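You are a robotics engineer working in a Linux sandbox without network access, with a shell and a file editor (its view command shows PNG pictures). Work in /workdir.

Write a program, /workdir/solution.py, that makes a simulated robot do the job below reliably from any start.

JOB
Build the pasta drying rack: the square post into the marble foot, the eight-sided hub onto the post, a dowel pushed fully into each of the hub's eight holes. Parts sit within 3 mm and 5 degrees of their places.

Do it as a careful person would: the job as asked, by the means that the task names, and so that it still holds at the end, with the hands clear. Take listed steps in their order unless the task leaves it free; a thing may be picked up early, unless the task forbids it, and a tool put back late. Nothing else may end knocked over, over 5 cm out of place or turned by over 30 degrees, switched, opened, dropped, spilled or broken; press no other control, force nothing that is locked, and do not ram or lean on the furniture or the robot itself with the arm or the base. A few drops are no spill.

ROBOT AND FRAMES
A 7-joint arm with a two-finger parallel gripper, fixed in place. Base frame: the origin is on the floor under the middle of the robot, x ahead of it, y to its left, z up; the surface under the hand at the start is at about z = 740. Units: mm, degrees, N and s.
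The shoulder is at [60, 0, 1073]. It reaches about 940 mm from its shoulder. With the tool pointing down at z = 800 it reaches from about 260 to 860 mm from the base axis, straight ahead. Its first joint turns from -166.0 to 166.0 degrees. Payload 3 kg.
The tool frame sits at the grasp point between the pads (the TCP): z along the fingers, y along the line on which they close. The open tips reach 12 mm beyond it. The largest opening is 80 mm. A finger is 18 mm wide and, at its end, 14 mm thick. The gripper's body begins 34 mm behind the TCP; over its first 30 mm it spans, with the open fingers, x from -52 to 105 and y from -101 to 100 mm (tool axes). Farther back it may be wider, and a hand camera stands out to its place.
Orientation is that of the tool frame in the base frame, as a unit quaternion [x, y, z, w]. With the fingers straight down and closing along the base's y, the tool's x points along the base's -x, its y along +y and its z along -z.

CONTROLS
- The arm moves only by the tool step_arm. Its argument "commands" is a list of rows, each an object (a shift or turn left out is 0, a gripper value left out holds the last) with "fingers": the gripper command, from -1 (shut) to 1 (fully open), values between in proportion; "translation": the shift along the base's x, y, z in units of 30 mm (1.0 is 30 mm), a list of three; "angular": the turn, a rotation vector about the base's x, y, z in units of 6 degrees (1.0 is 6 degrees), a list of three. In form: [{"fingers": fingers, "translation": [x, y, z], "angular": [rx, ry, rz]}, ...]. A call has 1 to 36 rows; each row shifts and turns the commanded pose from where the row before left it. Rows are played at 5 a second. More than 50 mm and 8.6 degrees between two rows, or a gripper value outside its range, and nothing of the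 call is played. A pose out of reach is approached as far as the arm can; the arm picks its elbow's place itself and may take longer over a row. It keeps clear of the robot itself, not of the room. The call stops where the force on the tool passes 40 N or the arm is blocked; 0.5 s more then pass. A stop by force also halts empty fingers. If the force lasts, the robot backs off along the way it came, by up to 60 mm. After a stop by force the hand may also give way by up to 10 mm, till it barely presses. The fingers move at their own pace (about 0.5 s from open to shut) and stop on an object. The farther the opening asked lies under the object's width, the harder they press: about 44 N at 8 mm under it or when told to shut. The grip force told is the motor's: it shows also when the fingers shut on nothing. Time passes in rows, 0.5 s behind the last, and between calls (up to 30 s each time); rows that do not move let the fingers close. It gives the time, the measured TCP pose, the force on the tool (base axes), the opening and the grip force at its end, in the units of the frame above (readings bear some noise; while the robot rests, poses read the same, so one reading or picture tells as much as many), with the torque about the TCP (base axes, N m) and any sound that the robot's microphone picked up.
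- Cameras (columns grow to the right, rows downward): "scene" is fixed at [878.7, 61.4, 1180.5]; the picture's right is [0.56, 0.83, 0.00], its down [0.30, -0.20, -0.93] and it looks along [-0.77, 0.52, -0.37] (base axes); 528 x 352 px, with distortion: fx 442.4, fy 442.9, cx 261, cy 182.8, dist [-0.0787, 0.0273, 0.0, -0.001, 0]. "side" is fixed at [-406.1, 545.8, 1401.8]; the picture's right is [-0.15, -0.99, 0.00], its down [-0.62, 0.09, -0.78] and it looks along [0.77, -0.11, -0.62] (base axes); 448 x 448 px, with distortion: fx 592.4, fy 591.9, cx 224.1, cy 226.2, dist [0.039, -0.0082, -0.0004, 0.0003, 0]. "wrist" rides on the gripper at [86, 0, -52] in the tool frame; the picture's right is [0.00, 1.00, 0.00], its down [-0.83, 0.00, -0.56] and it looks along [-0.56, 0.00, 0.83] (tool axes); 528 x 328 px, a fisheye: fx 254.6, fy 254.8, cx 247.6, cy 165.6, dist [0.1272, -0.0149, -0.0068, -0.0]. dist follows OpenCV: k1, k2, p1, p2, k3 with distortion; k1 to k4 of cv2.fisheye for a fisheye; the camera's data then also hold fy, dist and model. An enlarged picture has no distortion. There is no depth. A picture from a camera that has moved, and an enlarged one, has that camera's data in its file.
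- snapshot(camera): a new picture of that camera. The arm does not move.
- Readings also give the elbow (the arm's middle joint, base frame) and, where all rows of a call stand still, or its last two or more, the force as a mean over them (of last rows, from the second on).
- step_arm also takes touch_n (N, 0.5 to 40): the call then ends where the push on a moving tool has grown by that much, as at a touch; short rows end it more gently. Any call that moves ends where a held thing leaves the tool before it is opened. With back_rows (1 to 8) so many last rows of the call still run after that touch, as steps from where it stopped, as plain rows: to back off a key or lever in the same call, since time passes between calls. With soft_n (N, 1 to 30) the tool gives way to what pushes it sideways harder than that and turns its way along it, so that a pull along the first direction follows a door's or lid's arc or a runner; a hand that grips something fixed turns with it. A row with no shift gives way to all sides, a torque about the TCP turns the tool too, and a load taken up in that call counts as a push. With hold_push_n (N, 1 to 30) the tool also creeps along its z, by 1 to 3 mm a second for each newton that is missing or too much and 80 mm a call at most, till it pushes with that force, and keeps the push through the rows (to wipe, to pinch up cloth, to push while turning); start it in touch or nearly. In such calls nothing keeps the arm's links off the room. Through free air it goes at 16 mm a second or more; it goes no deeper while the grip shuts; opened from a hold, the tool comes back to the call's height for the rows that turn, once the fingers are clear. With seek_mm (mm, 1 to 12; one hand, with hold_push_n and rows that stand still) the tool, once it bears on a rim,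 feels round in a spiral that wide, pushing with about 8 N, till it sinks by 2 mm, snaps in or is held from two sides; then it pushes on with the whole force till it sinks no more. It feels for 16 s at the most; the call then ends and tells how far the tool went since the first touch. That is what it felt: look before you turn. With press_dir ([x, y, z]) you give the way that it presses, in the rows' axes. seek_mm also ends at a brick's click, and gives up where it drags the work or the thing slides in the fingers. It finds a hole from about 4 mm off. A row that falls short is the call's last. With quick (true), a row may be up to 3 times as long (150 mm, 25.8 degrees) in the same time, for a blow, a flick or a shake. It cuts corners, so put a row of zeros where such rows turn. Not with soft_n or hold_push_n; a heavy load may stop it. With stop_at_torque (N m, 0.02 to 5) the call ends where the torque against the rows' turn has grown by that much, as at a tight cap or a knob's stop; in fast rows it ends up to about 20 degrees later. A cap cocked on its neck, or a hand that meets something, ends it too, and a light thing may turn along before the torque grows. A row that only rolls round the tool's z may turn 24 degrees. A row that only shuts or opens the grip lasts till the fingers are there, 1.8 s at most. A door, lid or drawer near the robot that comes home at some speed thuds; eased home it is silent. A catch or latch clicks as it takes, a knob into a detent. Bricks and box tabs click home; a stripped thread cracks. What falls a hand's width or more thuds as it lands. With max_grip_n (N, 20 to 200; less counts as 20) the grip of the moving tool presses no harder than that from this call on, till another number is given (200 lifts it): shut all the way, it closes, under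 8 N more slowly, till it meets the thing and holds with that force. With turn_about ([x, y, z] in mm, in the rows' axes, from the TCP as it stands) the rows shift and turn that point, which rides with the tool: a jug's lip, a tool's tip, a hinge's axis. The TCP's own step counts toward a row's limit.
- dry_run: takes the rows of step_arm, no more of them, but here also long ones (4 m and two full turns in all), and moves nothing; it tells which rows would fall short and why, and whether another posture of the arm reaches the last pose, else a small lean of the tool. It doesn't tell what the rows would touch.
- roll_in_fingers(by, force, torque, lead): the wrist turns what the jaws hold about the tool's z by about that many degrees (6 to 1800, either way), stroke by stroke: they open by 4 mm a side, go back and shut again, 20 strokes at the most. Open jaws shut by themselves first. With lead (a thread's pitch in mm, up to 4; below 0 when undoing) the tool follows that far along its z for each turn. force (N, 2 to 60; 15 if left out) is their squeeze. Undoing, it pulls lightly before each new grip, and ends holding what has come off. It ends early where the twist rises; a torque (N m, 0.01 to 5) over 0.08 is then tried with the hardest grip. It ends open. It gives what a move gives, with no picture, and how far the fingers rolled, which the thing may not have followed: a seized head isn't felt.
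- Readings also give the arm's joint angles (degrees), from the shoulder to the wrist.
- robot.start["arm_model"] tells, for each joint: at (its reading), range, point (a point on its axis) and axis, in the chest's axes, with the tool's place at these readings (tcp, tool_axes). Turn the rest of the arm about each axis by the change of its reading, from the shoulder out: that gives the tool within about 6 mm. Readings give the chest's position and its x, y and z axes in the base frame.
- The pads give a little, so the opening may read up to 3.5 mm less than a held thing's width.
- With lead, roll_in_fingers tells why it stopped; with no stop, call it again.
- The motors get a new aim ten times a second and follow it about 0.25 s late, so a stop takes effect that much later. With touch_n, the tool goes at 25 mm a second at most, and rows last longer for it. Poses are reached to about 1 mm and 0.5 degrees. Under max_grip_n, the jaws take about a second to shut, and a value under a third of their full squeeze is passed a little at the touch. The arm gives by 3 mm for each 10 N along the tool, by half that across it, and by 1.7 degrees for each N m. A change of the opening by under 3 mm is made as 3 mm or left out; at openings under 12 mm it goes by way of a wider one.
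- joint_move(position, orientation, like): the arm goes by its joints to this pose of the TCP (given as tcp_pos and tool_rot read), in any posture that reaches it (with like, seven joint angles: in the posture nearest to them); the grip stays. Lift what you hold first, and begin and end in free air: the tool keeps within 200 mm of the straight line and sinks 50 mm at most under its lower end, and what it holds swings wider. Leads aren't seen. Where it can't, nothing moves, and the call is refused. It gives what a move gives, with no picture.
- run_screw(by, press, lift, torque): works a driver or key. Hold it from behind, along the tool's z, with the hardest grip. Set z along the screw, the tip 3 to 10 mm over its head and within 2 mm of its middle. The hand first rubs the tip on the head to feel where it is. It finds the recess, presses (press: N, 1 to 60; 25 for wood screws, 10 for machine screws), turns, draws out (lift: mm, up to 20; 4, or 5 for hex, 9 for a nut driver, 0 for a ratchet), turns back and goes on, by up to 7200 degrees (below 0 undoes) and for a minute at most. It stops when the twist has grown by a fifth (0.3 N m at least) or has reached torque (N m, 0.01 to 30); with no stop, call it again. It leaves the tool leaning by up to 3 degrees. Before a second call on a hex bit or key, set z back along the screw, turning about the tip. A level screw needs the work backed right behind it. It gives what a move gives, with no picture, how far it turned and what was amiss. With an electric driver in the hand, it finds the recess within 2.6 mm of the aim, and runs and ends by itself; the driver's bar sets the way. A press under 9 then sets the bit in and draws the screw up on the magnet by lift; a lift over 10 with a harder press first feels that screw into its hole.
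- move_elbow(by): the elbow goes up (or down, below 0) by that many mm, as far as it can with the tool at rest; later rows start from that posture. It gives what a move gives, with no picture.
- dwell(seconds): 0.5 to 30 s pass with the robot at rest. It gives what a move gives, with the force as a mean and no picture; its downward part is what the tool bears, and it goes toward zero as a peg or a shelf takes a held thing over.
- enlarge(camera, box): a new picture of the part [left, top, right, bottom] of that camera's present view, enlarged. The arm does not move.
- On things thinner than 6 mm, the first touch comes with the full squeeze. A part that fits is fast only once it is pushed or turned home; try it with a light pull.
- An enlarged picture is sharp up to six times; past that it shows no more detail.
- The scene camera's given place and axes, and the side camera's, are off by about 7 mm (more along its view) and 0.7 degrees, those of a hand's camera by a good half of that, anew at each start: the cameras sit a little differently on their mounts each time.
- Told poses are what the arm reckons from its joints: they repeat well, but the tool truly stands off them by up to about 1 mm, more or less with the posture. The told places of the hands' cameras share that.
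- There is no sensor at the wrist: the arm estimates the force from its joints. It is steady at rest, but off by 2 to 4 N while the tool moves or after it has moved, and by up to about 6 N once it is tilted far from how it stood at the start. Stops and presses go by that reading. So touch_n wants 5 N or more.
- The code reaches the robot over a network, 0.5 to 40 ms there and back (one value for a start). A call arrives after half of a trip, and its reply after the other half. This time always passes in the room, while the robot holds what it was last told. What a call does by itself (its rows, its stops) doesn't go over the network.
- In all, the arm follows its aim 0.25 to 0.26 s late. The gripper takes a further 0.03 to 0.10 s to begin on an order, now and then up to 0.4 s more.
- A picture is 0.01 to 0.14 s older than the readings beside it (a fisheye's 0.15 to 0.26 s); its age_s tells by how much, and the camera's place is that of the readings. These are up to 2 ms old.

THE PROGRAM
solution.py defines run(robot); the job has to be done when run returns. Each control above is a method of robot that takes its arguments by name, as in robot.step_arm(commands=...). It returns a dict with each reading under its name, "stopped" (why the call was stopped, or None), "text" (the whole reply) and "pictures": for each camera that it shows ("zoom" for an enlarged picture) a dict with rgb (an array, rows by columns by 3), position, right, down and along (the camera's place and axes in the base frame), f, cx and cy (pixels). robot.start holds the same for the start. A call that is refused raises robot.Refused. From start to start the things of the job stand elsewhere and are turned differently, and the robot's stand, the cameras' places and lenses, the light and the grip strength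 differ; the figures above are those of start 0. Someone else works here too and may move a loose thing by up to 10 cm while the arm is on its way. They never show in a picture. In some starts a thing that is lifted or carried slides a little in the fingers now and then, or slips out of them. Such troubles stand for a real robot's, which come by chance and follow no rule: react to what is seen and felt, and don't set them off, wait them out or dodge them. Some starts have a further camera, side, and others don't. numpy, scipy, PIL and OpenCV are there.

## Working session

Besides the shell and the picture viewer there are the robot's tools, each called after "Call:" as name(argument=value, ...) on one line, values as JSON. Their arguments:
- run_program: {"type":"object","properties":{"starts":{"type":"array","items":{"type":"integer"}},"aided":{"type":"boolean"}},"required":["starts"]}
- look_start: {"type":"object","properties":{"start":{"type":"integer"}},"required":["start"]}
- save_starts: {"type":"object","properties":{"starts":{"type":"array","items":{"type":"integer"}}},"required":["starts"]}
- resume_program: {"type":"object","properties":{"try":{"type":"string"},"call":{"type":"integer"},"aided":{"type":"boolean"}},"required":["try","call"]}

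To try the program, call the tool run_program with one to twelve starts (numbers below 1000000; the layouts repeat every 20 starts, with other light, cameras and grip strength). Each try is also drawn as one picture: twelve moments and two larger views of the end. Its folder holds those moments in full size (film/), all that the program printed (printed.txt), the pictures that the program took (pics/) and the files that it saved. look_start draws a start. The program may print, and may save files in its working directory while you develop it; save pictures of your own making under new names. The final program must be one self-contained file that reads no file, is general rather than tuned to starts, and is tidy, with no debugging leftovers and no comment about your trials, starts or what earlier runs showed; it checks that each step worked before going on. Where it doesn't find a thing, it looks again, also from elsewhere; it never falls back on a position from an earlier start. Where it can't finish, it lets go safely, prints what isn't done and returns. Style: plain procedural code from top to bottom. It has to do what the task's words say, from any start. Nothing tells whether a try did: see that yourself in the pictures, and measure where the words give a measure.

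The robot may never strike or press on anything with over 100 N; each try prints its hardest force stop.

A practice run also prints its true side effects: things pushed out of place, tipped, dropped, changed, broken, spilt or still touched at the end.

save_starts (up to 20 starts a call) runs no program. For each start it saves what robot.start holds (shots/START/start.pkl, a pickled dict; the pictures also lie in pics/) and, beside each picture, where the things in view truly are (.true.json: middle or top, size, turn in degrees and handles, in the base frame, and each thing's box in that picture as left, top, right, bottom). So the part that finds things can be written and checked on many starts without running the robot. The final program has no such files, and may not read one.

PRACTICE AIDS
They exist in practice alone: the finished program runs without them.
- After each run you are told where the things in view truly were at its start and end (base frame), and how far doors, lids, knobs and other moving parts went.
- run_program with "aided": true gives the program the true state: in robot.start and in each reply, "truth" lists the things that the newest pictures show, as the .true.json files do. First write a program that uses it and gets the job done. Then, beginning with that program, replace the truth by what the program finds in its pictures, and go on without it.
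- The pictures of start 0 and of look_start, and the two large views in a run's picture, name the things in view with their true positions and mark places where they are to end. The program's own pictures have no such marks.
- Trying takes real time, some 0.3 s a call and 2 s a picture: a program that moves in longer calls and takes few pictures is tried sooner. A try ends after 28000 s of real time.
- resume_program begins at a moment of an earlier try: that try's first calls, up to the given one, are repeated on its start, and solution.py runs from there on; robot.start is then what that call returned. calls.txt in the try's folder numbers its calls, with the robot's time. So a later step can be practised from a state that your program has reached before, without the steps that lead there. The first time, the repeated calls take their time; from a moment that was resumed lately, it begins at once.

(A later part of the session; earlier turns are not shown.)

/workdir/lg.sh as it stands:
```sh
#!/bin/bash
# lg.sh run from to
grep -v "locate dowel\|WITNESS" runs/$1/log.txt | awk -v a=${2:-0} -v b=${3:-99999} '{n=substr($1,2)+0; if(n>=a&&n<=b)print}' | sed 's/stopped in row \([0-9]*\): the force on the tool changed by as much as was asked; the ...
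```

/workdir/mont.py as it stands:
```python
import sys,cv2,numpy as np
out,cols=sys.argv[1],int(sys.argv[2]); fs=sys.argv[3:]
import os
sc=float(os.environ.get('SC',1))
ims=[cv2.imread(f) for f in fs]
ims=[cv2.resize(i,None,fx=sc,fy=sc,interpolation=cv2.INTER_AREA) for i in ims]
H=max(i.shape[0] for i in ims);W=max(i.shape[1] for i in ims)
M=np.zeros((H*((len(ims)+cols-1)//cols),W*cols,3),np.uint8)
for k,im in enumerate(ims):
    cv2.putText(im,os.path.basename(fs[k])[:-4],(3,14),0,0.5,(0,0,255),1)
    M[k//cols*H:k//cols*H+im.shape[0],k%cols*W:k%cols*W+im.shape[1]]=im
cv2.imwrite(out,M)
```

```bash
cd /workdir; ./lg.sh 018_start2 21 175 | grep -v jump; echo; ./lg.sh 018_start3 21 180 | grep -v jump
```

```text
[22 35s]   locate foot [279.7 656.2 735.9] z[0.001, -0.005, 1.0] x36.8 moved [-1.9  4.6 -0.4] q 0.93 d007 TRUE  foot [277.0, 652.0, 767.0] yaw 37.0 tilt 0
[24 37s]   locate foot [279.4 657.8 735.6] z[0.001, -0.007, 1.0] x36.9 moved [-0.3  1.6 -0.3] q 0.92 d008 TRUE  foot [277.0, 652.0, 767.0] yaw 37.0 tilt 0
[24 37s]   mount [ 2.42 -0.35 -5.22] [ 0.22 -0.25  0.09] foot [276.9 652.7 739.9] z[0.0, 0.0, 1.0] x36.7 misfit 0.31 TRUE  foot [277.0, 652.0, 767.0] yaw 37.0 tilt 0
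[30 48s]   locate post None  q 0.39 d009 TRUE  post [382.0, 741.0, 752.0] yaw -46.0 tilt 90
[31 48s]   locate post None  q 0.36 d010 TRUE dowel [359.0, 437.0, 758.0] yaw 45.0 tilt 90
[32 48s]   locate post None  q 0.21 d011 TRUE dowel [455.0, 533.0, 758.0] yaw 45.0 tilt 90
[33 48s]   locate post None  q 0.53 d012 TRUE dowel [335.0, 413.0, 758.0] yaw 45.0 tilt 90
[34 48s]   locate post None  q 0.10 d013 TRUE e box [244.0, 859.0, 749.0] yaw -45.0 tilt 0
[39 56s]   locate post [381.2 741.9 752.2] z[-0.669, 0.744, 0.003] x35.0 moved [ 0.9 -1.4  0.3] q 0.96 d014 TRUE  post [382.0, 741.0, 752.0] yaw -46.0 tilt 90
[44 65s]   locate hub [100.8 591.5 739.1] z[0.001, -0.0, 1.0] x20.3 moved [ 0.8 -1.   0.8] q 0.94 d015 TRUE d hub [103.0, 591.0, 779.0] yaw 20.0 tilt 0
[63 74s] == pick_post cpu 5
[63 74s]   plan grip [392.  729.3 761. ] z[-0.08, 0.166, -0.983] x-47.5 held [-14.8   0.   11.6] z[-0.985, 0.0, 0.174] x180.0 q [ 64.  45.   3.  90.   9.  39. -73.] merit 20
[69 89s] !! TROUBLE the post isn't where it was ['build', 'pick_post', 'close_in']
[69 89s] == survey cpu 6
[75 100s]   locate foot [275.9 651.7 737.5] z[-0.001, -0.002, 1.0] x36.7 moved [ 0.7 -0.6  1.7] q 0.78 d030 TRUE  foot [277.0, 652.0, 767.0] yaw 37.0 tilt 0
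[78 102s]   locate post [381.4 741.  750.9] z[-0.668, 0.744, -0.001] x-141.8 moved [ 0.4  0.3 -1. ] q 0.68 d031 TRUE  post [382.0, 741.0, 752.0] yaw -46.0 tilt 90
[80 102s]   locate hub [101.  591.7 738.9] z[0.004, 0.0, 1.0] x20.3 moved [ 0.2  0.1 -0.2] q 0.99 d032 TRUE d hub [103.0, 591.0, 779.0] yaw 20.0 tilt 0
[99 111s] == pick_post cpu 10
[99 111s]   plan grip [381.9 738.6 762.7] z[-0.039, 0.197, -0.98] x-47.0 held [ 0.  0. 12.] z[-0.985, 0.0, 0.174] x180.0 q [ 65.  45.   3.  91.   8.  35. -71.] merit 21
[107 130s]   close_in [380.3 743.7 751. ] z[-0.668, 0.744, 0.004] x-130.4 moved [-1.1  2.7  0.1] q 0.90 d047 d048 TRUE  post [382.0, 741.0, 752.0] yaw -46.0 tilt 90
[112 137s]   grasped post miss [-0.3  -0.42 -0.24] [ 0.22  0.02 -0.19] op 23.6 F [ 0.14 -0.89 -1.15] q [ 65.  69.   2.  57.   7.  44. -72.]
[115 140s]   in hand post tip [-118.53   -0.5    31.13] change [-0.3  -0.5  -1.86] turn [ 0.02 -0.06  0.18] op 23.6 q 0.89 d049 d050
[117 145s] == stand_post cpu 11
[122 155s]   locate foot [277.4 653.3 737.9] z[-0.001, -0.001, 1.0] x36.8 moved [1.5 1.6 0.4] q 0.90 d051 TRUE  foot [277.0, 652.0, 767.0] yaw 37.0 tilt 0
[126 159s]   in hand post tip [-118.42   -0.25   31.76] change [0.11 0.25 0.63] turn [0.05 0.02 0.03] op 23.6 q 0.93 d052 d053
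[131 166s]    STOPPED step_arm {'touch_n': 8} row 6 touch F [0.5, -0.9, -2.4] tcp [282.9, 644.7, 911.3]
[132 186s]   pressed (15, 1) {'seek_mm': 5} [278.  641.8 864.1] [-0.7  -1.38  3.89]
[133 190s]   pressed (15, 3) {} [278.  641.9 864.1] [ 5.06 -6.36 13.61]
[135 192s]   seat left -1.8 F [ 5.95 -3.7   0.1 ]
[138 196s]   locate foot with the post [272.8 649.2 739.9] z[0.001, 0.003, 1.0] x36.2 moved [-4.6 -4.1  2. ] q 0.78 d054 TRUE  foot [273.0, 648.0, 767.0] yaw 36.0 tilt 0
[138 196s] == pick_hub cpu 11
[145 209s]   locate hub [102.7 592.2 739.3] z[0.001, 0.002, 1.0] x20.3 moved [1.7 0.5 0.4] q 0.89 d055 TRUE d hub [103.0, 591.0, 779.0] yaw 20.0 tilt 0
[150 217s]   grasped hub miss [ 0.17  0.34 -0.4 ] [-0.09  0.02 -0.27] op 26.0 F [ 0.45 -0.28 -2.25] q [ 85.  30.   1. 128.  -3.   4.   2.]
[152 219s]   in hand hub tip [20.96 -0.16 64.91] change [-0.61 -0.23 -0.22] turn [ 0.41 -0.52 -0.28] op 26.0 q 0.84 d056
[152 219s]   collar [(0.9), (0.0)] d057
[152 219s] == mount_hub cpu 11
[159 229s]   post top [272.95 649.31 986.67] [273.  649.7 866.7] z[0.0, 0.003, -1.0] x37.7 q 0.96 d058 d059 TRUE  post [273.0, 648.0, 866.0] yaw 126.0 tilt 0
[161 232s]   in hand hub tip [21.77  0.42 64.92] change [0.81 0.58 0.02] turn [-0.85  0.29 -0.28] op 26.0 q 0.77 d060
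[166 239s]    STOPPED step_arm {'touch_n': 8} row 6 touch F [0.7, -2.2, -2.8] tcp [272.6, 650.2, 1051.9]
[167 258s]   pressed (15, 1) {'seek_mm': 5} [ 275.2  645.4 1025.7] [-0.94 -1.49  4.28]
[168 261s]   pressed (15, 3) {} [ 274.9  645.4 1025.6] [-2.9   3.68 13.09]
[172 266s]   seat left -1.5 F [-3.38  3.43 -3.04]
[175 271s]   locate hub [273.2 649.4 957.5] z[-0.002, -0.004, 1.0] x37.3 moved [-0.9  4.8  0.1] q 0.89 d061 TRUE d hub [274.0, 648.0, 997.0] yaw 38.0 tilt 0
[175 271s] == pick_dowel cpu 12
[175 271s]   plan grip [434.2 552.4 763.8] z[0.149, -0.052, -0.988] x-45.7 held [25.7  0.   9.6] z[0.99, 0.0, 0.139] x0.0 q [ 63.  27.  -4. 120. -13.  32. -64.] merit 20

[21 28s]   locate foot [261.2 625.7 741.3] z[-0.004, -0.002, 1.0] x37.0 moved [ 0.5 -0.1  0.2] q 0.86 d009 TRUE  foot [260.0, 627.0, 767.0] yaw -54.0 tilt 0
[21 28s]   mount [0.26 1.21 3.54] [0.1  0.18 0.55] foot [260.3 627.6 739.8] z[0.0, 0.0, 1.0] x36.5 misfit 0.38 TRUE  foot [260.0, 627.0, 767.0] yaw -54.0 tilt 0
[27 39s]   locate post [423.6 699.4 752.4] z[-0.76, 0.65, -0.004] x-138.9 moved [-2.5 -1.1  0.5] q 0.99 d010 TRUE  post [423.0, 700.0, 752.0] yaw -38.0 tilt 90
[29 39s]   locate hub [214.6 457.  739.3] z[-0.001, -0.003, 1.0] x4.5 moved [ 0.8 -1.5 -0.3] q 0.94 d011 TRUE d hub [214.0, 458.0, 779.0] yaw 139.0 tilt 0
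[47 48s] == pick_post cpu 4
[47 48s]   plan grip [400.2 718.2 761.2] z[0.071, 0.077, -0.995] x139.5 held [-30.   0.   9.] z[-1.0, 0.0, 0.0] x180.0 q [ 72.  44.  -6.  92.   3.  39. 106.] merit 13
[55 71s]   close_in [423.4 700.2 751.6] z[-0.76, 0.65, -0.002] x-133.3 moved [-0.1  0.8 -0.8] q 0.99 d025 d026 TRUE  post [423.0, 700.0, 752.0] yaw -38.0 tilt 90
[60 79s]   grasped post miss [-0.22 -0.67  0.47] [ 0.02  0.03 -0.39] op 23.6 F [ 0.42 -0.03  0.98] q [ 66.  68.  -2.  58.  -0.  47. 106.]
[61 81s]    STOPPED step_arm {'touch_n': 12} stopped in row 10: the held thing left the tool F [0.4, 0.1, -0.3] tcp [399.7, 718.8, 801.3]
[61 81s] !! TROUBLE the post slipped out of the fingers ['run', 'build', 'pick_post', 'move', 'glide', 'note']
[61 81s] == survey cpu 6
[67 97s]   locate foot [260.1 625.9 737. ] z[0.001, -0.0, 1.0] x36.5 moved [ 0.7 -0.1  2.6] q 0.84 d027 TRUE  foot [260.0, 627.0, 767.0] yaw -54.0 tilt 0
[70 98s]   locate post None  q 0.65 d028 TRUE  post [451.0, 733.0, 754.0] yaw -127.0 tilt 89
[71 98s]   locate post None  q 0.40 d029 TRUE dowel [406.0, 447.0, 758.0] yaw 48.0 tilt 90
[72 98s]   locate post None  q 0.31 d030 TRUE dowel [383.0, 422.0, 758.0] yaw 48.0 tilt 90
[73 98s]   locate post None  q 0.52 d031 TRUE dowel [360.0, 397.0, 758.0] yaw 48.0 tilt 90
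[74 98s]   locate post None  q 0.31 d032 TRUE dowel [475.0, 522.0, 758.0] yaw 48.0 tilt 90
[79 106s]   locate post [451.3 732.8 751.9] z[-0.805, 0.593, 0.004] x-121.6 moved [ 4.5 -1.8  0.1] q 0.97 d033 TRUE  post [451.0, 733.0, 754.0] yaw -127.0 tilt 89
[84 114s]   locate hub None  q 0.00 d034 TRUE d hub [214.0, 458.0, 779.0] yaw 139.0 tilt 0
[89 121s]   locate hub [213.4 456.9 738.5] z[-0.003, 0.001, 1.0] x4.5 moved [-0.3 -1.5  0.3] q 0.82 d035 TRUE d hub [214.0, 458.0, 779.0] yaw 139.0 tilt 0
[107 128s] == pick_post cpu 10
[107 128s]   plan grip [424.9 747.5 766.5] z[0.151, 0.211, -0.966] x143.6 held [-30.   0.  15.] z[-1.0, 0.0, 0.0] x180.0 q [ 69.  45.  -4.  91.  -1.  29. 103.] merit 14
[115 151s]   close_in [451.4 732.4 754.3] z[-0.804, 0.595, -0.012] x-135.0 moved [ 0.1 -0.5  2.4] q 0.87 d050 d051 TRUE  post [451.0, 733.0, 754.0] yaw -127.0 tilt 89
[120 158s]   grasped post miss [ 0.82 -0.23  1.2 ] [ 0.03  0.09 -0.34] op 24.2 F [ 0.36 -0.59  2.7 ] q [ 65.  72.  -1.  53.  -4.  39. 105.]
[123 161s]   in hand post tip [-149.14    0.7    18.06] change [0.05 0.7  1.98] turn [ 0.05  0.31 -0.14] op 23.9 q 0.92 d052 d053
[125 166s] == stand_post cpu 11
[130 178s]   locate foot [261.9 628.9 738.9] z[-0.002, -0.001, 1.0] x36.4 moved [1.7 3.  1.9] q 0.95 d054 TRUE  foot [260.0, 627.0, 767.0] yaw -54.0 tilt 0
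[134 182s]   in hand post tip [-149.18    0.04   15.8 ] change [-0.04 -0.65 -2.26] turn [-0.12 -1.22 -0.06] op 23.6 q 0.90 d055 d056
[139 192s]    STOPPED step_arm {'touch_n': 8} row 22 touch F [-1.3, -1.7, 2.1] tcp [247.7, 618.0, 898.3]
[140 196s]   pressed (15, 3) {} [248.1 618.3 898.3] [-1.66 -5.17 13.49]
[143 199s]   seat left 4.7 F [-1.28 -1.04 -0.33]
[146 203s]   locate foot with the post [262.3 628.2 739.7] z[-0.003, -0.001, 1.0] x35.8 moved [ 0.4 -0.7  0.7] q 0.69 d057 TRUE  foot [260.0, 627.0, 767.0] yaw -54.0 tilt 0
[146 203s] == pick_hub cpu 12
[153 215s]   locate hub [215.1 457.8 739.3] z[-0.001, 0.007, 1.0] x4.4 moved [1.7 0.9 0.9] q 0.94 d058 TRUE d hub [214.0, 458.0, 779.0] yaw 139.0 tilt 0
[158 223s]   grasped hub miss [-0.15  0.01 -0.03] [-0.18  0.01 -0.04] op 26.0 F [ 0.69 -0.57  1.36] q [ 72.  20.  -2. 149.  -6.  -8.   5.]
[160 225s]   in hand hub tip [21.54 -0.13 64.52] change [ 0.05  0.11 -1.01] turn [-0.31 -0.26 -0.09] op 26.0 q 0.75 d059
[160 225s]   collar [(0.2), (0.0)] d060
[160 225s] == mount_hub cpu 12
[167 236s]   post top [260.17 627.11 987.19] [260.1 627.1 867.2] z[-0.0, -0.0, -1.0] x33.9 q 0.97 d061 d062 TRUE  post [260.0, 627.0, 866.0] yaw 126.0 tilt 180
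[169 238s]   in hand hub tip [22.03  0.17 64.77] change [0.5  0.29 0.25] turn [-0.11  0.09  0.05] op 26.0 q 0.71 d063
[174 245s]    STOPPED step_arm {'touch_n': 8} row 6 touch F [-0.2, -0.6, 2.1] tcp [260.6, 628.2, 1052.7]
[175 261s]    STOPPED step_arm {'hold_push_n': 15, 'press_dir': [0, 0, -1], 'seek_mm': 5} stopped in row 5: it sank and bears again, or is held from two sides F [1.0, 0.8, 3.2] tcp [256.8, 628.2, 1025.7]
[175 261s]   pressed (15, 1) {'seek_mm': 5} [ 256.8  628.2 1025.7] [ 0.76 -0.42  7.24]
[176 264s]   pressed (15, 3) {} [ 257.2  628.6 1025.6] [ 0.84 -0.7  13.35]
[179 268s]   seat left -2.0 F [-0.13  0.44  1.12]
```

```bash
cd /workdir; ./lg.sh 018_start3 510 | grep -v "jump\|spoke.*0\.9[0-9] q\|spoke.*1\.00 q" | cut -c1-190 | head -70; SC=0.6 python3 mont.py tmp/m.jpg 4 runs/018_start2/d009*.jpg runs/018_start2/d031*.jpg runs/018_start3/d028*.jpg runs/017_start0/d004*.jpg runs/018_start3/d057*.jpg runs/018_start3/d060*.jpg runs/018_start3/d034*.jpg runs/018_start4/d119*.jpg
```

```text
[512 805s] == inspect_rack range(0, 8) cpu 19
[516 813s]   locate hub [259.9 626.8 957.4] z[-0.002, -0.002, 1.0] x36.5 moved [-0.1 -0.7  0.1] q 0.90 d113 TRUE d hub [260.0, 627.0, 997.0] yaw 126.0 tilt 0
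[519 813s]    spoke [211.2 692.3 995.7] z[-0.594, 0.804, -0.043] x130.1 0.72 q 0.90 d116 TRUE dowel [201.0, 706.0, 995.0] yaw -130.0 tilt 92
[521 813s]    spoke [181.1 568.6 994.6] z[-0.803, -0.595, -0.046] x-142.0 0.87 q 0.87 d118 TRUE dowel [181.0, 569.0, 995.0] yaw -37.0 tilt 92
[523 813s]    spoke [318.7 546.8 994.8] z[0.592, -0.805, -0.044] x-57.0 0.40 q 0.40 d120 TRUE dowel [318.0, 548.0, 995.0] yaw 51.0 tilt 92
[524 813s]   holes {0: 21.5, 1: 19.0, 2: 38.2, 3: 21.8, 4: 22.1, 5: 20.2, 7: 21.9}
[524 813s] !! TROUBLE a dowel is out of its hole ['_run_module_as_main', '_run_code', 'build']
[524 813s] == survey cpu 20
[526 813s]   locate hub [259.8 626.6 957. ] z[-0.002, -0.002, 1.0] x36.5 moved [ 0.4 -0.7 -0.1] q 0.84 d122 TRUE d hub [260.0, 627.0, 997.0] yaw 126.0 tilt 0
[529 813s]    spoke [211.2 691.8 995.2] z[-0.594, 0.803, -0.043] x129.6 0.71 q 0.89 d125 TRUE dowel [201.0, 706.0, 995.0] yaw -130.0 tilt 92
[531 813s]    spoke [181.  568.5 994.2] z[-0.803, -0.595, -0.046] x-142.6 0.87 q 0.87 d127 TRUE dowel [181.0, 569.0, 995.0] yaw -37.0 tilt 92
[533 813s]    spoke [318.8 546.5 994.3] z[0.592, -0.805, -0.044] x-56.5 0.40 q 0.40 d129 TRUE dowel [318.0, 548.0, 995.0] yaw 51.0 tilt 92
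[534 813s]   holes {0: 21.2, 1: 18.9, 2: 38.6, 3: 21.5, 4: 22.0, 5: 20.0, 7: 21.1}
[549 826s] == pick_dowel cpu 23
[549 826s]   plan grip [307.8 412.7 763.8] z[0.001, 0.001, -1.0] x47.6 held [26.  0.  6.] z[1.0, 0.0, 0.0] x-180.0 q [  49.   14.   -0.  143.    0.   23. -178.] merit 23
[557 841s]   close_in [323.2 430.3 752.9] z[0.674, 0.739, -0.003] x47.5 moved [-2.2 -1.6 -5. ] q 0.76 d140 d141 TRUE  rest [395.0, 435.0, 749.0] yaw -42.0 tilt 0
[557 841s]   plan grip [306.  410.8 758.9] z[-0.053, 0.045, -0.998] x47.6 held [26.  0.  6.] z[1.0, 0.0, 0.0] x-180.0 q [  46.   14.    2.  143.    9.   23. -187.] merit 19
[562 849s]   close_in [325.8 433.3 753.4] z[0.675, 0.738, -0.001] x47.4 moved [2.6 3.  0.5] q 0.72 d142 d143 TRUE  rest [395.0, 435.0, 749.0] yaw -42.0 tilt 0
[562 849s]   plan grip [308.3 414.1 759.4] z[-0.0, -0.0, -1.0] x47.5 held [26.  0.  6.] z[1.0, 0.0, 0.0] x-180.0 q [  49.   15.   -0.  142.    0.   23. -178.] merit 22
[567 857s]   close_in [324.1 431.1 753.2] z[0.675, 0.738, -0.002] x47.5 moved [-1.7 -2.1 -0.2] q 0.75 d144 d145 TRUE  rest [395.0, 435.0, 749.0] yaw -42.0 tilt 0
[572 865s]   grasped dowel miss [-0.04  0.74  0.95] [-0.06 -0.02 -0.04] op 11.6 F [-0.5  -1.25  2.62] q [  56.   27.    2.  138.   -4.   15. -165.]
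[575 872s] == insert_dowel 6 cpu 25
[578 878s]   locate hub [260.3 627.1 957.5] z[-0.004, 0.001, 1.0] x36.4 moved [0.4 0.5 0.5] q 0.82 d146 TRUE d hub [260.0, 627.0, 997.0] yaw 126.0 tilt 0
[580 884s]    STOPPED step_arm {'touch_n': 8} row 13 touch F [2.3, -1.1, 2.0] tcp [323.7, 541.2, 1016.1]
[580 884s] !! TROUBLE the hand didn't get where it should (row 13 touch) ['build', 'insert_dowel', 'move']
[580 884s] == survey cpu 26
[586 893s]   locate hub None  q 0.50 d147 TRUE d hub [260.0, 627.0, 997.0] yaw 126.0 tilt 0
[591 902s]   locate hub [259.6 626.7 957.4] z[-0.001, 0.003, 1.0] x36.6 moved [ 1.7 -1.5  1.8] q 0.73 d148 TRUE d hub [260.0, 627.0, 997.0] yaw 126.0 tilt 0
[593 902s]    spoke [274.  724.5 994.6] z[0.143, 0.989, -0.046] x83.8 0.64 q 0.64 d150 TRUE dowel [274.0, 724.0, 996.0] yaw -170.0 tilt 92
[594 902s]    spoke [200.4 706.1 994.6] z[-0.595, 0.803, -0.047] x126.1 0.72 q 0.72 d151 TRUE dowel [201.0, 706.0, 995.0] yaw -130.0 tilt 92
[599 902s]   holes {0: 21.6, 1: 21.2, 2: 21.0, 3: 20.6, 4: 20.3, 5: 21.9, 6: 22.0, 7: 21.7}
[599 902s] == inspect_rack range(0, 8) cpu 27
[603 910s]   locate hub None  q 0.47 d157 TRUE d hub [260.0, 627.0, 997.0] yaw 126.0 tilt 0
[603 910s] !! TROUBLE the hub isn't where it was ['_run_code', 'build', 'inspect_rack', 'measure']
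[603 910s] == survey cpu 28
[605 910s]   locate hub None  q 0.47 d158 TRUE d hub [260.0, 627.0, 997.0] yaw 126.0 tilt 0
[610 918s]   locate hub [259.8 626.4 957.5] z[-0.003, 0.003, 1.0] x36.7 moved [ 1.8 -1.2  2.2] q 0.71 d159 TRUE d hub [260.0, 627.0, 997.0] yaw 126.0 tilt 0
[612 918s]    spoke [274.1 724.  994.8] z[0.143, 0.989, -0.046] x85.5 0.67 q 0.67 d161 TRUE dowel [274.0, 724.0, 996.0] yaw -170.0 tilt 92
[613 918s]    spoke [200.4 705.8 994.6] z[-0.595, 0.802, -0.047] x127.4 0.74 q 0.74 d162 TRUE dowel [201.0, 706.0, 995.0] yaw -130.0 tilt 92
[618 918s]   holes {0: 21.8, 1: 21.4, 2: 20.9, 3: 20.5, 4: 20.3, 5: 21.9, 6: 22.0, 7: 21.9}
[618 918s] == inspect_rack range(0, 8) cpu 29
[622 928s]   locate hub None  q 0.43 d168 TRUE d hub [260.0, 627.0, 997.0] yaw 126.0 tilt 0
[622 928s] !! TROUBLE the hub isn't where it was ['_run_code', 'build', 'inspect_rack', 'measure']
[622 928s] == let_go cpu 29
[631 948s] == survey cpu 30
[635 954s]   locate hub [260.2 626.6 957. ] z[-0.002, -0.001, 1.0] x36.5 moved [ 0.9 -0.8 -0. ] q 0.84 d169 TRUE d hub [260.0, 627.0, 997.0] yaw 126.0 tilt 0
[638 954s]    spoke [213.  689.9 995.3] z[-0.593, 0.804, -0.043] x129.1 0.71 q 0.88 d172 TRUE dowel [201.0, 706.0, 995.0] yaw -130.0 tilt 92
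[640 954s]    spoke [181.2 568.5 994.2] z[-0.805, -0.592, -0.046] x-143.3 0.43 q 0.43 d174 TRUE dowel [181.0, 569.0, 995.0] yaw -37.0 tilt 92
[642 954s]    spoke [317.5 547.1 994.4] z[0.58, -0.814, -0.044] x-57.2 0.60 q 0.60 d176 TRUE dowel [317.0, 547.0, 995.0] yaw 48.0 tilt 93
[643 954s]   holes {0: 21.2, 1: 18.9, 2: 40.9, 3: 21.5, 5: 20.0, 6: 22.0, 7: 21.0}
[658 967s] == pick_dowel cpu 34
[658 967s]   plan grip [315.5 421.5 764. ] z[0.036, 0.143, -0.989] x47.5 held [25.7  0.   9.6] z[0.99, 0.0, 0.139] x0.0 q [  45.   14.    4.  146.   12.   13. -190.] merit 21
[664 978s] !! TROUBLE the dowel isn't where it was ['build', 'pick_dowel', 'close_in']
[664 978s] == survey cpu 35
[670 986s]   locate hub [260.1 626.5 956.6] z[-0.002, -0.001, 1.0] x36.5 moved [ 0.6 -0.9 -0. ] q 0.85 d187 TRUE d hub [260.0, 627.0, 997.0] yaw 126.0 tilt 0
[673 986s]    spoke [213.6 689.  995. ] z[-0.593, 0.804, -0.044] x129.9 0.72 q 0.90 d190 TRUE dowel [201.0, 706.0, 995.0] yaw -130.0 tilt 92
[675 986s]    spoke [181.1 568.4 993.9] z[-0.803, -0.594, -0.046] x-143.7 0.43 q 0.43 d192 TRUE dowel [181.0, 569.0, 995.0] yaw -37.0 tilt 92
[677 986s]    spoke [317.8 546.6 994.1] z[0.58, -0.813, -0.043] x-57.9 0.77 q 0.77 d194 TRUE dowel [317.0, 547.0, 995.0] yaw 48.0 tilt 93
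[678 986s]   holes {0: 21.2, 1: 21.2, 2: 42.0, 3: 21.5, 5: 20.2, 6: 21.4, 7: 21.1}
[694 998s] == pick_dowel cpu 38
[694 998s] !! TROUBLE no dowel lies where the hand can grip it ['_run_code', 'build', 'pick_dowel', 'plan_dowel']
[694 998s] == survey cpu 39
[699 1006s]   locate hub [259.9 626.3 957.1] z[-0.002, -0.001, 1.0] x36.4 moved [ 0.3 -0.8 -0.2] q 0.86 d206 TRUE d hub [260.0, 627.0, 997.0] yaw 126.0 tilt 0
[702 1006s]    spoke [212.2 690.3 995.4] z[-0.593, 0.804, -0.043] x129.2 0.71 q 0.89 d209 TRUE dowel [201.0, 706.0, 995.0] yaw -130.0 tilt 92
[704 1006s]    spoke [181.  568.2 994.4] z[-0.804, -0.593, -0.046] x-143.2 0.47 q 0.47 d211 TRUE dowel [181.0, 569.0, 995.0] yaw -37.0 tilt 92
[706 1006s]    spoke [317.2 546.9 994.5] z[0.58, -0.813, -0.044] x-57.3 0.63 q 0.63 d213 TRUE dowel [317.0, 547.0, 995.0] yaw 48.0 tilt 93
[707 1006s]   holes {0: 21.3, 1: 19.3, 2: 40.1, 3: 21.5, 5: 20.0, 6: 22.0, 7: 21.0}
[725 1019s] == pick_dowel cpu 43
[725 1019s]   plan grip [315.9 421.9 763.9] z[0.038, 0.146, -0.989] x47.5 held [25.7  0.   9.6] z[0.99, 0.0, 0.139] x0.0 q [  45.   14.    4.  146.   12.   13. -190.] merit 20
[733 1035s]   close_in [321.  428.9 753.3] z[0.671, 0.742, 0.003] x-131.9 moved [-12.5 -13.3  -4.5] q 0.71 d227 d228 TRUE  rest [395.0, 437.0, 749.0] yaw -42.0 tilt 0
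```

View /workdir/tmp/m.jpg

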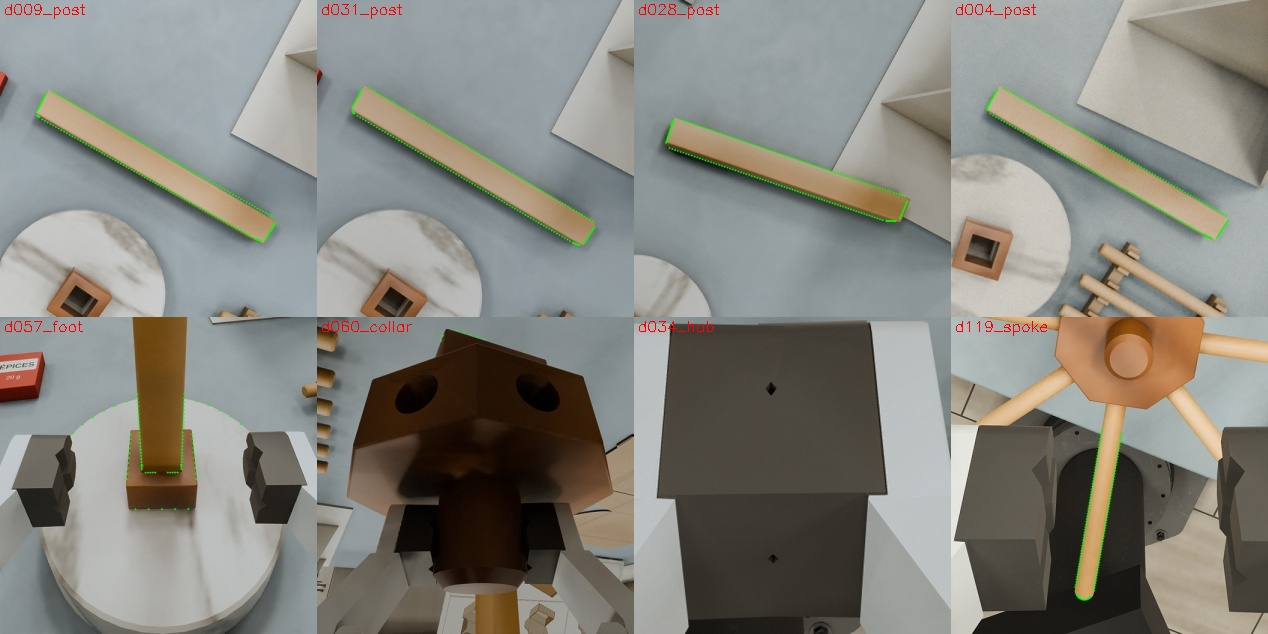

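```bash
cd /workdir && wc -l src/*.py dbg.py && cat src/10_head.py src/20_arm.py
```

```text
  166 src/10_head.py
  228 src/20_arm.py
  363 src/30_vision.py
  159 src/35_room.py
  134 src/40_find.py
  121 src/45_grip.py
  107 src/50_post.py
   93 src/60_hub.py
  169 src/70_dowels.py
   95 src/80_run.py
  113 dbg.py
 1748 total
"""Builds the pasta drying rack: the post into the foot, the hub onto the post, eight dowels into the hub.

The hand camera finds every part and measures it by fitting its edges. Poses are 4 x 4 matrices in the
base frame; lengths are in mm and angles in degrees.
"""
from copy import copy
from itertools import product
from types import SimpleNamespace

import cv2
import numpy as np
from scipy.optimize import least_squares
from scipy.spatial.transform import Rotation

X, Y, Z = np.eye(3)
TABLE = 740.0

# The parts. Foot and hub have their origin in the middle of their underside; post and dowel have it in
# their middle and lie along their z.
FOOT_RADIUS, MARBLE_TOP, COLLAR_TOP = 80.0, 30.0, 55.0
COLLAR_HALF, SOCKET_HALF, SOCKET_DEPTH = 21.0, 12.2, 49.0
POST_HALF, POST_LENGTH = 12.0, 240.0
HUB_HALF, HUB_UNDERSIDE, HUB_TOP, HUB_SOCKET = 40.0, 28.0, 52.0, 28.0
HOLE_HEIGHT, HOLE_RADIUS, HOLE_DEPTH = 40.0, 6.15, 22.0
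KNOB_RADIUS, KNOB_TOP = 13.0, 78.0
DOWEL_RADIUS, DOWEL_LENGTH, DOWEL_ON_REST = 6.0, 160.0, 18.0
POST_TOP = COLLAR_TOP - SOCKET_DEPTH + POST_LENGTH
HUB_ON_POST = POST_TOP - HUB_SOCKET

# The arm: from shoulder to wrist when stretched, and where the wrist lies from the TCP.
ARM_LENGTH, WRIST_BEHIND, WRIST_ASIDE = 719.4, 207.2, 88.0

# The hand as boxes in the tool frame, each by two corners, and one finger from its pad's face.
HAND = np.array([[[-20, -97, -44], [20, 97, -34]], [[-24, -103, -80], [24, 103, -42]],
                 [[-31, -92, -107], [31, 92, -70]], [[-88, -46, -150], [88, 46, -107]],
                 [[-53, -17, -84], [-30, 17, -46]], [[20, -10, -107], [85, 10, -62]],
                 [[75, -14, -84], [99, 14, -48]], [[99, -14, -78], [111, 14, -56]]], float)
FINGER = np.array([[[-9, 0, -10], [9, 14, 12]], [[-10, 9, -22], [10, 20, -6]], [[-11, 13, -35], [11, 27, -22]]], float)

# With the TCP this high above the table, the hand swings clear over the finished rack.
FREE_HEIGHT = 400.0


class Trouble(Exception):
    """A step that can't be finished."""


# ---------------------------------------------------------------- geometry

def unit(v):
    v = np.asarray(v, float)
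    return v / np.maximum(np.linalg.norm(v, axis=-1, keepdims=True), 1e-12)


def level(v):
    """The level direction of a vector."""
    return unit([v[0], v[1], 0.0])


def heading(angle):
    return np.array([np.cos(np.radians(angle)), np.sin(np.radians(angle)), 0.0])


def azimuth(v):
    return np.degrees(np.arctan2(v[1], v[0]))


def wrap(angle, period=360.0):
    return (angle + period / 2) % period - period / 2


def angle_between(a, b):
    return np.degrees(np.arccos(np.clip(unit(a) @ unit(b), -1, 1)))


def turn(rotvec):
    return Rotation.from_rotvec(np.array(rotvec, float), degrees=True).as_matrix()


def rotvec(R):
    return Rotation.from_matrix(R).as_rotvec(degrees=True)


def axes(z, x):
    """The rotation with this z axis, and an x axis as near to the given one as can be."""
    z = unit(z)
    x = unit(x - z * (x @ z))
    return np.column_stack([x, np.cross(z, x), z])


def pose(p=(0, 0, 0), R=None):
    T = np.eye(4)
    T[:3, 3] = p
    if R is not None:
        T[:3, :3] = R
    return T


def upright(p, yaw):
    return pose(p, turn(Z * yaw))


def inverse(T):
    return pose(-T[:3, :3].T @ T[:3, 3], T[:3, :3].T)


def place(T, points):
    return np.asarray(points, float) @ T[:3, :3].T + T[:3, 3]


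def shifted(T, d):
    return pose(T[:3, 3] + d, T[:3, :3])


def turned(T, by, about):
    R = turn(by)
    return pose(about + R @ (T[:3, 3] - about), R @ T[:3, :3])


def difference(A, B):
    """The shift and the turn that lead from pose A to pose B."""
    return B[:3, 3] - A[:3, 3], rotvec(B[:3, :3] @ A[:3, :3].T)


def blend(A, B, t):
    d, w = difference(A, B)
    return pose(A[:3, 3] + t * d, turn(t * w) @ A[:3, :3])


def distance_to_segment(points, a, b):
    t = np.clip((points - a) @ (b - a) / max((b - a) @ (b - a), 1e-9), 0, 1)
    return np.linalg.norm(points - a - t[..., None] * (b - a), axis=-1)


def ends(T, length):
    return place(T, [-Z * length / 2, Z * length / 2])


def apart(A, B):
    return np.linalg.norm(A[:3, 3] - B[:3, 3])


def backed(T, distance):
    return T @ pose(-Z * distance)


def in_socket(foot, quarter=0):
    """The pose of the post standing in the foot; its z points down."""
    return foot @ pose(Z * (POST_TOP - POST_LENGTH / 2), axes(-Z, heading(90 * quarter)))


def on_post(post, quarter=0):
    """The pose of the hub sitting on the standing post."""
    return upright(ends(post, POST_LENGTH)[0] - Z * HUB_SOCKET, azimuth(post[:3, 0]) + 90 * quarter)


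def in_hole(hub, hole, depth=HOLE_DEPTH):
    """The pose of a dowel that is so deep in this hole; its z points outward and its x up."""
    out = heading(45 * hole)
    return hub @ pose(Z * HOLE_HEIGHT + out * (HUB_HALF - depth + DOWEL_LENGTH / 2), axes(out, Z))


def depth_in(hub, hole, dowel):
    return HUB_HALF - place(inverse(hub) @ dowel, -Z * DOWEL_LENGTH / 2) @ heading(45 * hole)


# ---------------------------------------------------------------- the arm's joints

def chain(arm, joints):
    """The tool's pose at these joint angles, with a point on each joint's axis and that axis."""
    T, points, directions = np.eye(4), [], []
    for point, axis, change in zip(arm.points, arm.axes, np.radians(joints - arm.zero)):
        points.append(T[:3, :3] @ point + T[:3, 3])
        directions.append(T[:3, :3] @ axis)
        R = cv2.Rodrigues(axis * change)[0]
        T = T @ pose(point - R @ point, R)
    return T @ arm.tool, np.array(points), np.array(directions)


def toward_robot(arm, T):
    return level(arm.points[0] - T[:3, 3])


def distance_out(arm, T):
    return np.linalg.norm((T[:3, 3] - arm.points[0])[:2])


def stretch_left(arm, T):
    """By how much the arm could still be stretched at this pose."""
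    to_shoulder = arm.points[0] - place(T, -Z * WRIST_BEHIND)
    along = to_shoulder @ T[:3, 2]
    return ARM_LENGTH - np.hypot(np.linalg.norm(to_shoulder - along * T[:3, 2]) - WRIST_ASIDE, along)


def joint_room(arm, joints):
    return np.minimum(joints - arm.range[:, 0], arm.range[:, 1] - joints).min()


def solve(arm, T, seed):
    """Joint angles near the seed that reach the pose with the elbow up, or None."""
    if stretch_left(arm, T) < 0:
        return None
    joints = np.array(seed, float)
    low, high = arm.range[:, 0] + 3, arm.range[:, 1] - 3
    low[3] = max(low[3], 28)
    for count in range(40):
        now, points, directions = chain(arm, joints)
        d, w = difference(now, T)
        if count > 5 and np.linalg.norm(d) < 0.5 and np.linalg.norm(w) < 0.2:
            return joints
        J = np.vstack([np.cross(directions, now[:3, 3] - points).T / 300, directions.T])
        wish = np.maximum(low + 15 - joints, 0) - np.maximum(joints - high + 15, 0)
        wish[2] -= 0.2 * joints[2]
        free = np.ones(7)
        for _ in range(2):
            pinv = (J * free).T @ np.linalg.inv(J * free @ J.T + 3e-4 * np.eye(6))
            step = pinv @ np.r_[np.degrees(d / 300), w] + (count < 5) * (np.eye(7) - pinv @ J) @ (wish * free)
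            free = free * ((joints > low) | (step > 0)) * ((joints < high) | (step < 0))
        joints = np.clip(joints + step * min(1, 20 / max(abs(step).max(), 1e-9)), low, high)
    return None


def postures(arm, T):
    """The different postures that reach the pose."""
    side = azimuth(place(T, -Z * WRIST_BEHIND) - arm.points[0])
    found = []
    for wrist in (0,) if T[2, 2] < -0.6 else (0, 75, -75, 135, -135):
        seed = np.array([side, 20, 0, 100, wrist, 55, 0.0])
        now = chain(arm, seed)[0]
        aligned = turn(unit(np.cross(now[:3, 2], T[:3, 2])) * angle_between(now[:3, 2], T[:3, 2])) @ now[:3, 0]
        for roll in -azimuth(T[:3, :3].T @ aligned) + np.array([0, -360, 360]):
            if arm.range[6, 0] - 45 < roll < arm.range[6, 1] + 45:
                joints = solve(arm, T, np.r_[seed[:6], roll])
                if joints is not None and all(abs(joints - other).max() > 25 for other in found):
                    found.append(joints)
    return found


# ---------------------------------------------------------------- moving

def connect(robot):
    """All that the program keeps in mind about the robot."""
    start, model = robot.start, robot.start["arm_model"]
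    chest = pose(start["chest position"], np.array(start["chest axes"]).T)
    arm = SimpleNamespace(
        robot=robot, zero=np.array(model["at"]), range=np.array(model["range"]),
        points=place(chest, model["point"]), axes=unit(np.array(model["axis"]) @ chest[:3, :3].T),
        tool=chest @ pose(model["tcp"], axes(model["tool_axes"][2], np.array(model["tool_axes"][0]))),
        lens=make_view(start["pictures"]["wrist"]), mount_error=np.eye(4), calibrated=False, load=None)
    note(arm, start)
    arm.aim = arm.tcp
    arm.mount = inverse(arm.tcp) @ arm.lens.told
    return arm


def note(arm, reply):
    """Takes in a call's readings. Gives why the call was stopped, or None."""
    arm.tcp = pose(reply["tcp_pos"], Rotation.from_quat(reply["tool_rot"]).as_matrix())
    arm.joints = np.array(reply["joint angles"])
    arm.force = np.array(reply.get("mean force") or reply["wrist_force"])
    arm.opening = reply["opening"]
    if reply.get("stopped"):
        arm.aim = arm.tcp
    if arm.load and arm.opening < arm.load.part.width - 5:
        lost, arm.load, arm.aim = arm.load, None, arm.tcp
        raise Trouble(f"the {lost.part.name} slipped out of the fingers")
    return reply.get("stopped")


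def straight(A, B, step=40.0):
    d, w = difference(A, B)
    count = int(max(1, np.ceil(np.linalg.norm(d) / step), np.ceil(np.linalg.norm(w) / min(8.0, step / 2))))
    return [blend(A, B, (i + 1) / count) for i in range(count)]


def glide(arm, T, step=30.0, **options):
    """Moves straight to the pose, by step mm a row, and comes to rest. Gives why it was stopped, or None."""
    path = straight(arm.aim, T, step) + [T, T]
    for first in range(0, len(path), 36):
        rows = []
        for P in path[first:first + 36]:
            d, w = difference(arm.aim, P)
            rows.append({"translation": (d / 30).round(7).tolist(), "angular": (w / 6).round(7).tolist()})
            arm.aim = P
        stopped = note(arm, arm.robot.step_arm(commands=rows, **options))
        if stopped:
            return stopped
    return None


def move(arm, T, step=30.0, **options):
    """Glides through free air, and checks that the hand gets there."""
    stopped = glide(arm, T, step, **options)
    if stopped or apart(arm.tcp, T) > 8:
        arm.aim = arm.tcp
        raise Trouble(f"the hand didn't get where it should ({stopped})")


def steer(arm, wanted, step=3.0):
    """Goes through poses that lie close together, taking half of the miss at each off on the way to the next."""
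    was = arm.aim
    for T in wanted:
        move(arm, T @ inverse(was) @ blend(arm.aim, was @ inverse(arm.tcp) @ arm.aim, 0.5), step)
        was = T


def jump(arm, T, joints):
    """Goes by the joints to a pose in free air."""
    try:
        reply = arm.robot.joint_move(
            position=T[:3, 3].tolist(), orientation=Rotation.from_matrix(T[:3, :3]).as_quat().tolist(),
            like=joints.tolist())
    except arm.robot.Refused as refusal:
        raise Trouble(f"the arm can't swing there ({refusal})")
    stopped = note(arm, reply)
    arm.aim = arm.tcp
    if stopped:
        raise Trouble(f"the arm was stopped on its way ({stopped})")


def press_down(arm, force, seconds, **options):
    rows = [{}] * round(5 * seconds)
    note(arm, arm.robot.step_arm(commands=rows, hold_push_n=force, press_dir=[0, 0, -1], **options))
    arm.aim = arm.tcp


def ease_off(arm, free):
    """Raises the hand's aim till the upward force is back near the free one (N)."""
    for _ in range(8):
        if arm.force[2] - free < 3:
            break
        glide(arm, shifted(arm.aim, Z * np.clip(0.3 * (arm.force[2] - free), 1.5, 6)), 3)
    arm.aim = arm.tcp


def set_fingers(arm, opening):
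    held, arm.load = arm.load, None
    note(arm, arm.robot.step_arm(commands=[{"fingers": opening / 40 - 1}, {}, {}]))
    if held:
        arm.aim = arm.tcp


# ---------------------------------------------------------------- the hand camera

def finger_boxes(opening):
    finger = FINGER + Y * opening / 2
    return np.sort(np.concatenate([finger, finger * [1, -1, 1]]), axis=1)


def from_hand(arm, view, tcp):
    """The view as the camera has it with the hand at this pose, past the fingers and what they hold."""
    view = copy(view)
    view.tcp, view.camera = tcp, tcp @ arm.mount @ arm.mount_error
    view.boxes = finger_boxes(arm.opening) + [[-1, 0, -1], [1, 0, 1]]
    if arm.load:
        view.beads = beads_at(arm.load.part, tcp @ arm.load.held) + [0, 0, 0, 1.5]
    return view


def hand_view(arm, picture):
    view = make_view(picture)
    return from_hand(arm, view, view.told @ inverse(arm.mount))


def wide_view(arm):
    return hand_view(arm, arm.robot.snapshot(camera="wrist")["pictures"]["wrist"])


def close_view(arm, points, border):
    """An enlarged picture of these points with a border (mm) round them, or None if they are out of view."""
    lens = from_hand(arm, arm.lens, arm.tcp)
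    pixels = project(lens, points)
    pad = border * lens.focal[0] / np.linalg.norm(points - lens.camera[:3, 3], axis=1)[:, None]
    wide = np.linalg.norm((pixels - lens.centre) / lens.focal, axis=1) < 0.95
    if not (wide & in_picture(lens, pixels, 0)).any():
        return None
    low, high = (pixels - pad)[wide].min(0), (pixels + pad)[wide].max(0)
    middle, half = (low + high) / 2, np.maximum((high - low) / 2, 20)
    box = np.r_[np.maximum(middle - half, 0), np.minimum(middle + half, lens.size)]
    picture = arm.robot.enlarge(camera="wrist", box=[int(round(b)) for b in box])["pictures"]["zoom"]
    return hand_view(arm, picture)


def looking_at(arm, spot, R, distance, raised=0.0):
    """The pose with rotation R at which the camera has the spot before it, so many degrees above its axis."""
    ray = R @ arm.mount[:3, :3] @ turn(X * raised) @ Z
    return pose(spot - ray * distance - R @ arm.mount[:3, 3], R)


def hanging(camera_side, tilt=0.0, roll=0.0):
    """The hand pointing down with its camera on the given side; tilt turns the fingers away from the camera."""
    return axes(-Z, heading(camera_side)) @ turn(-Y * tilt) @ turn(X * roll)
```

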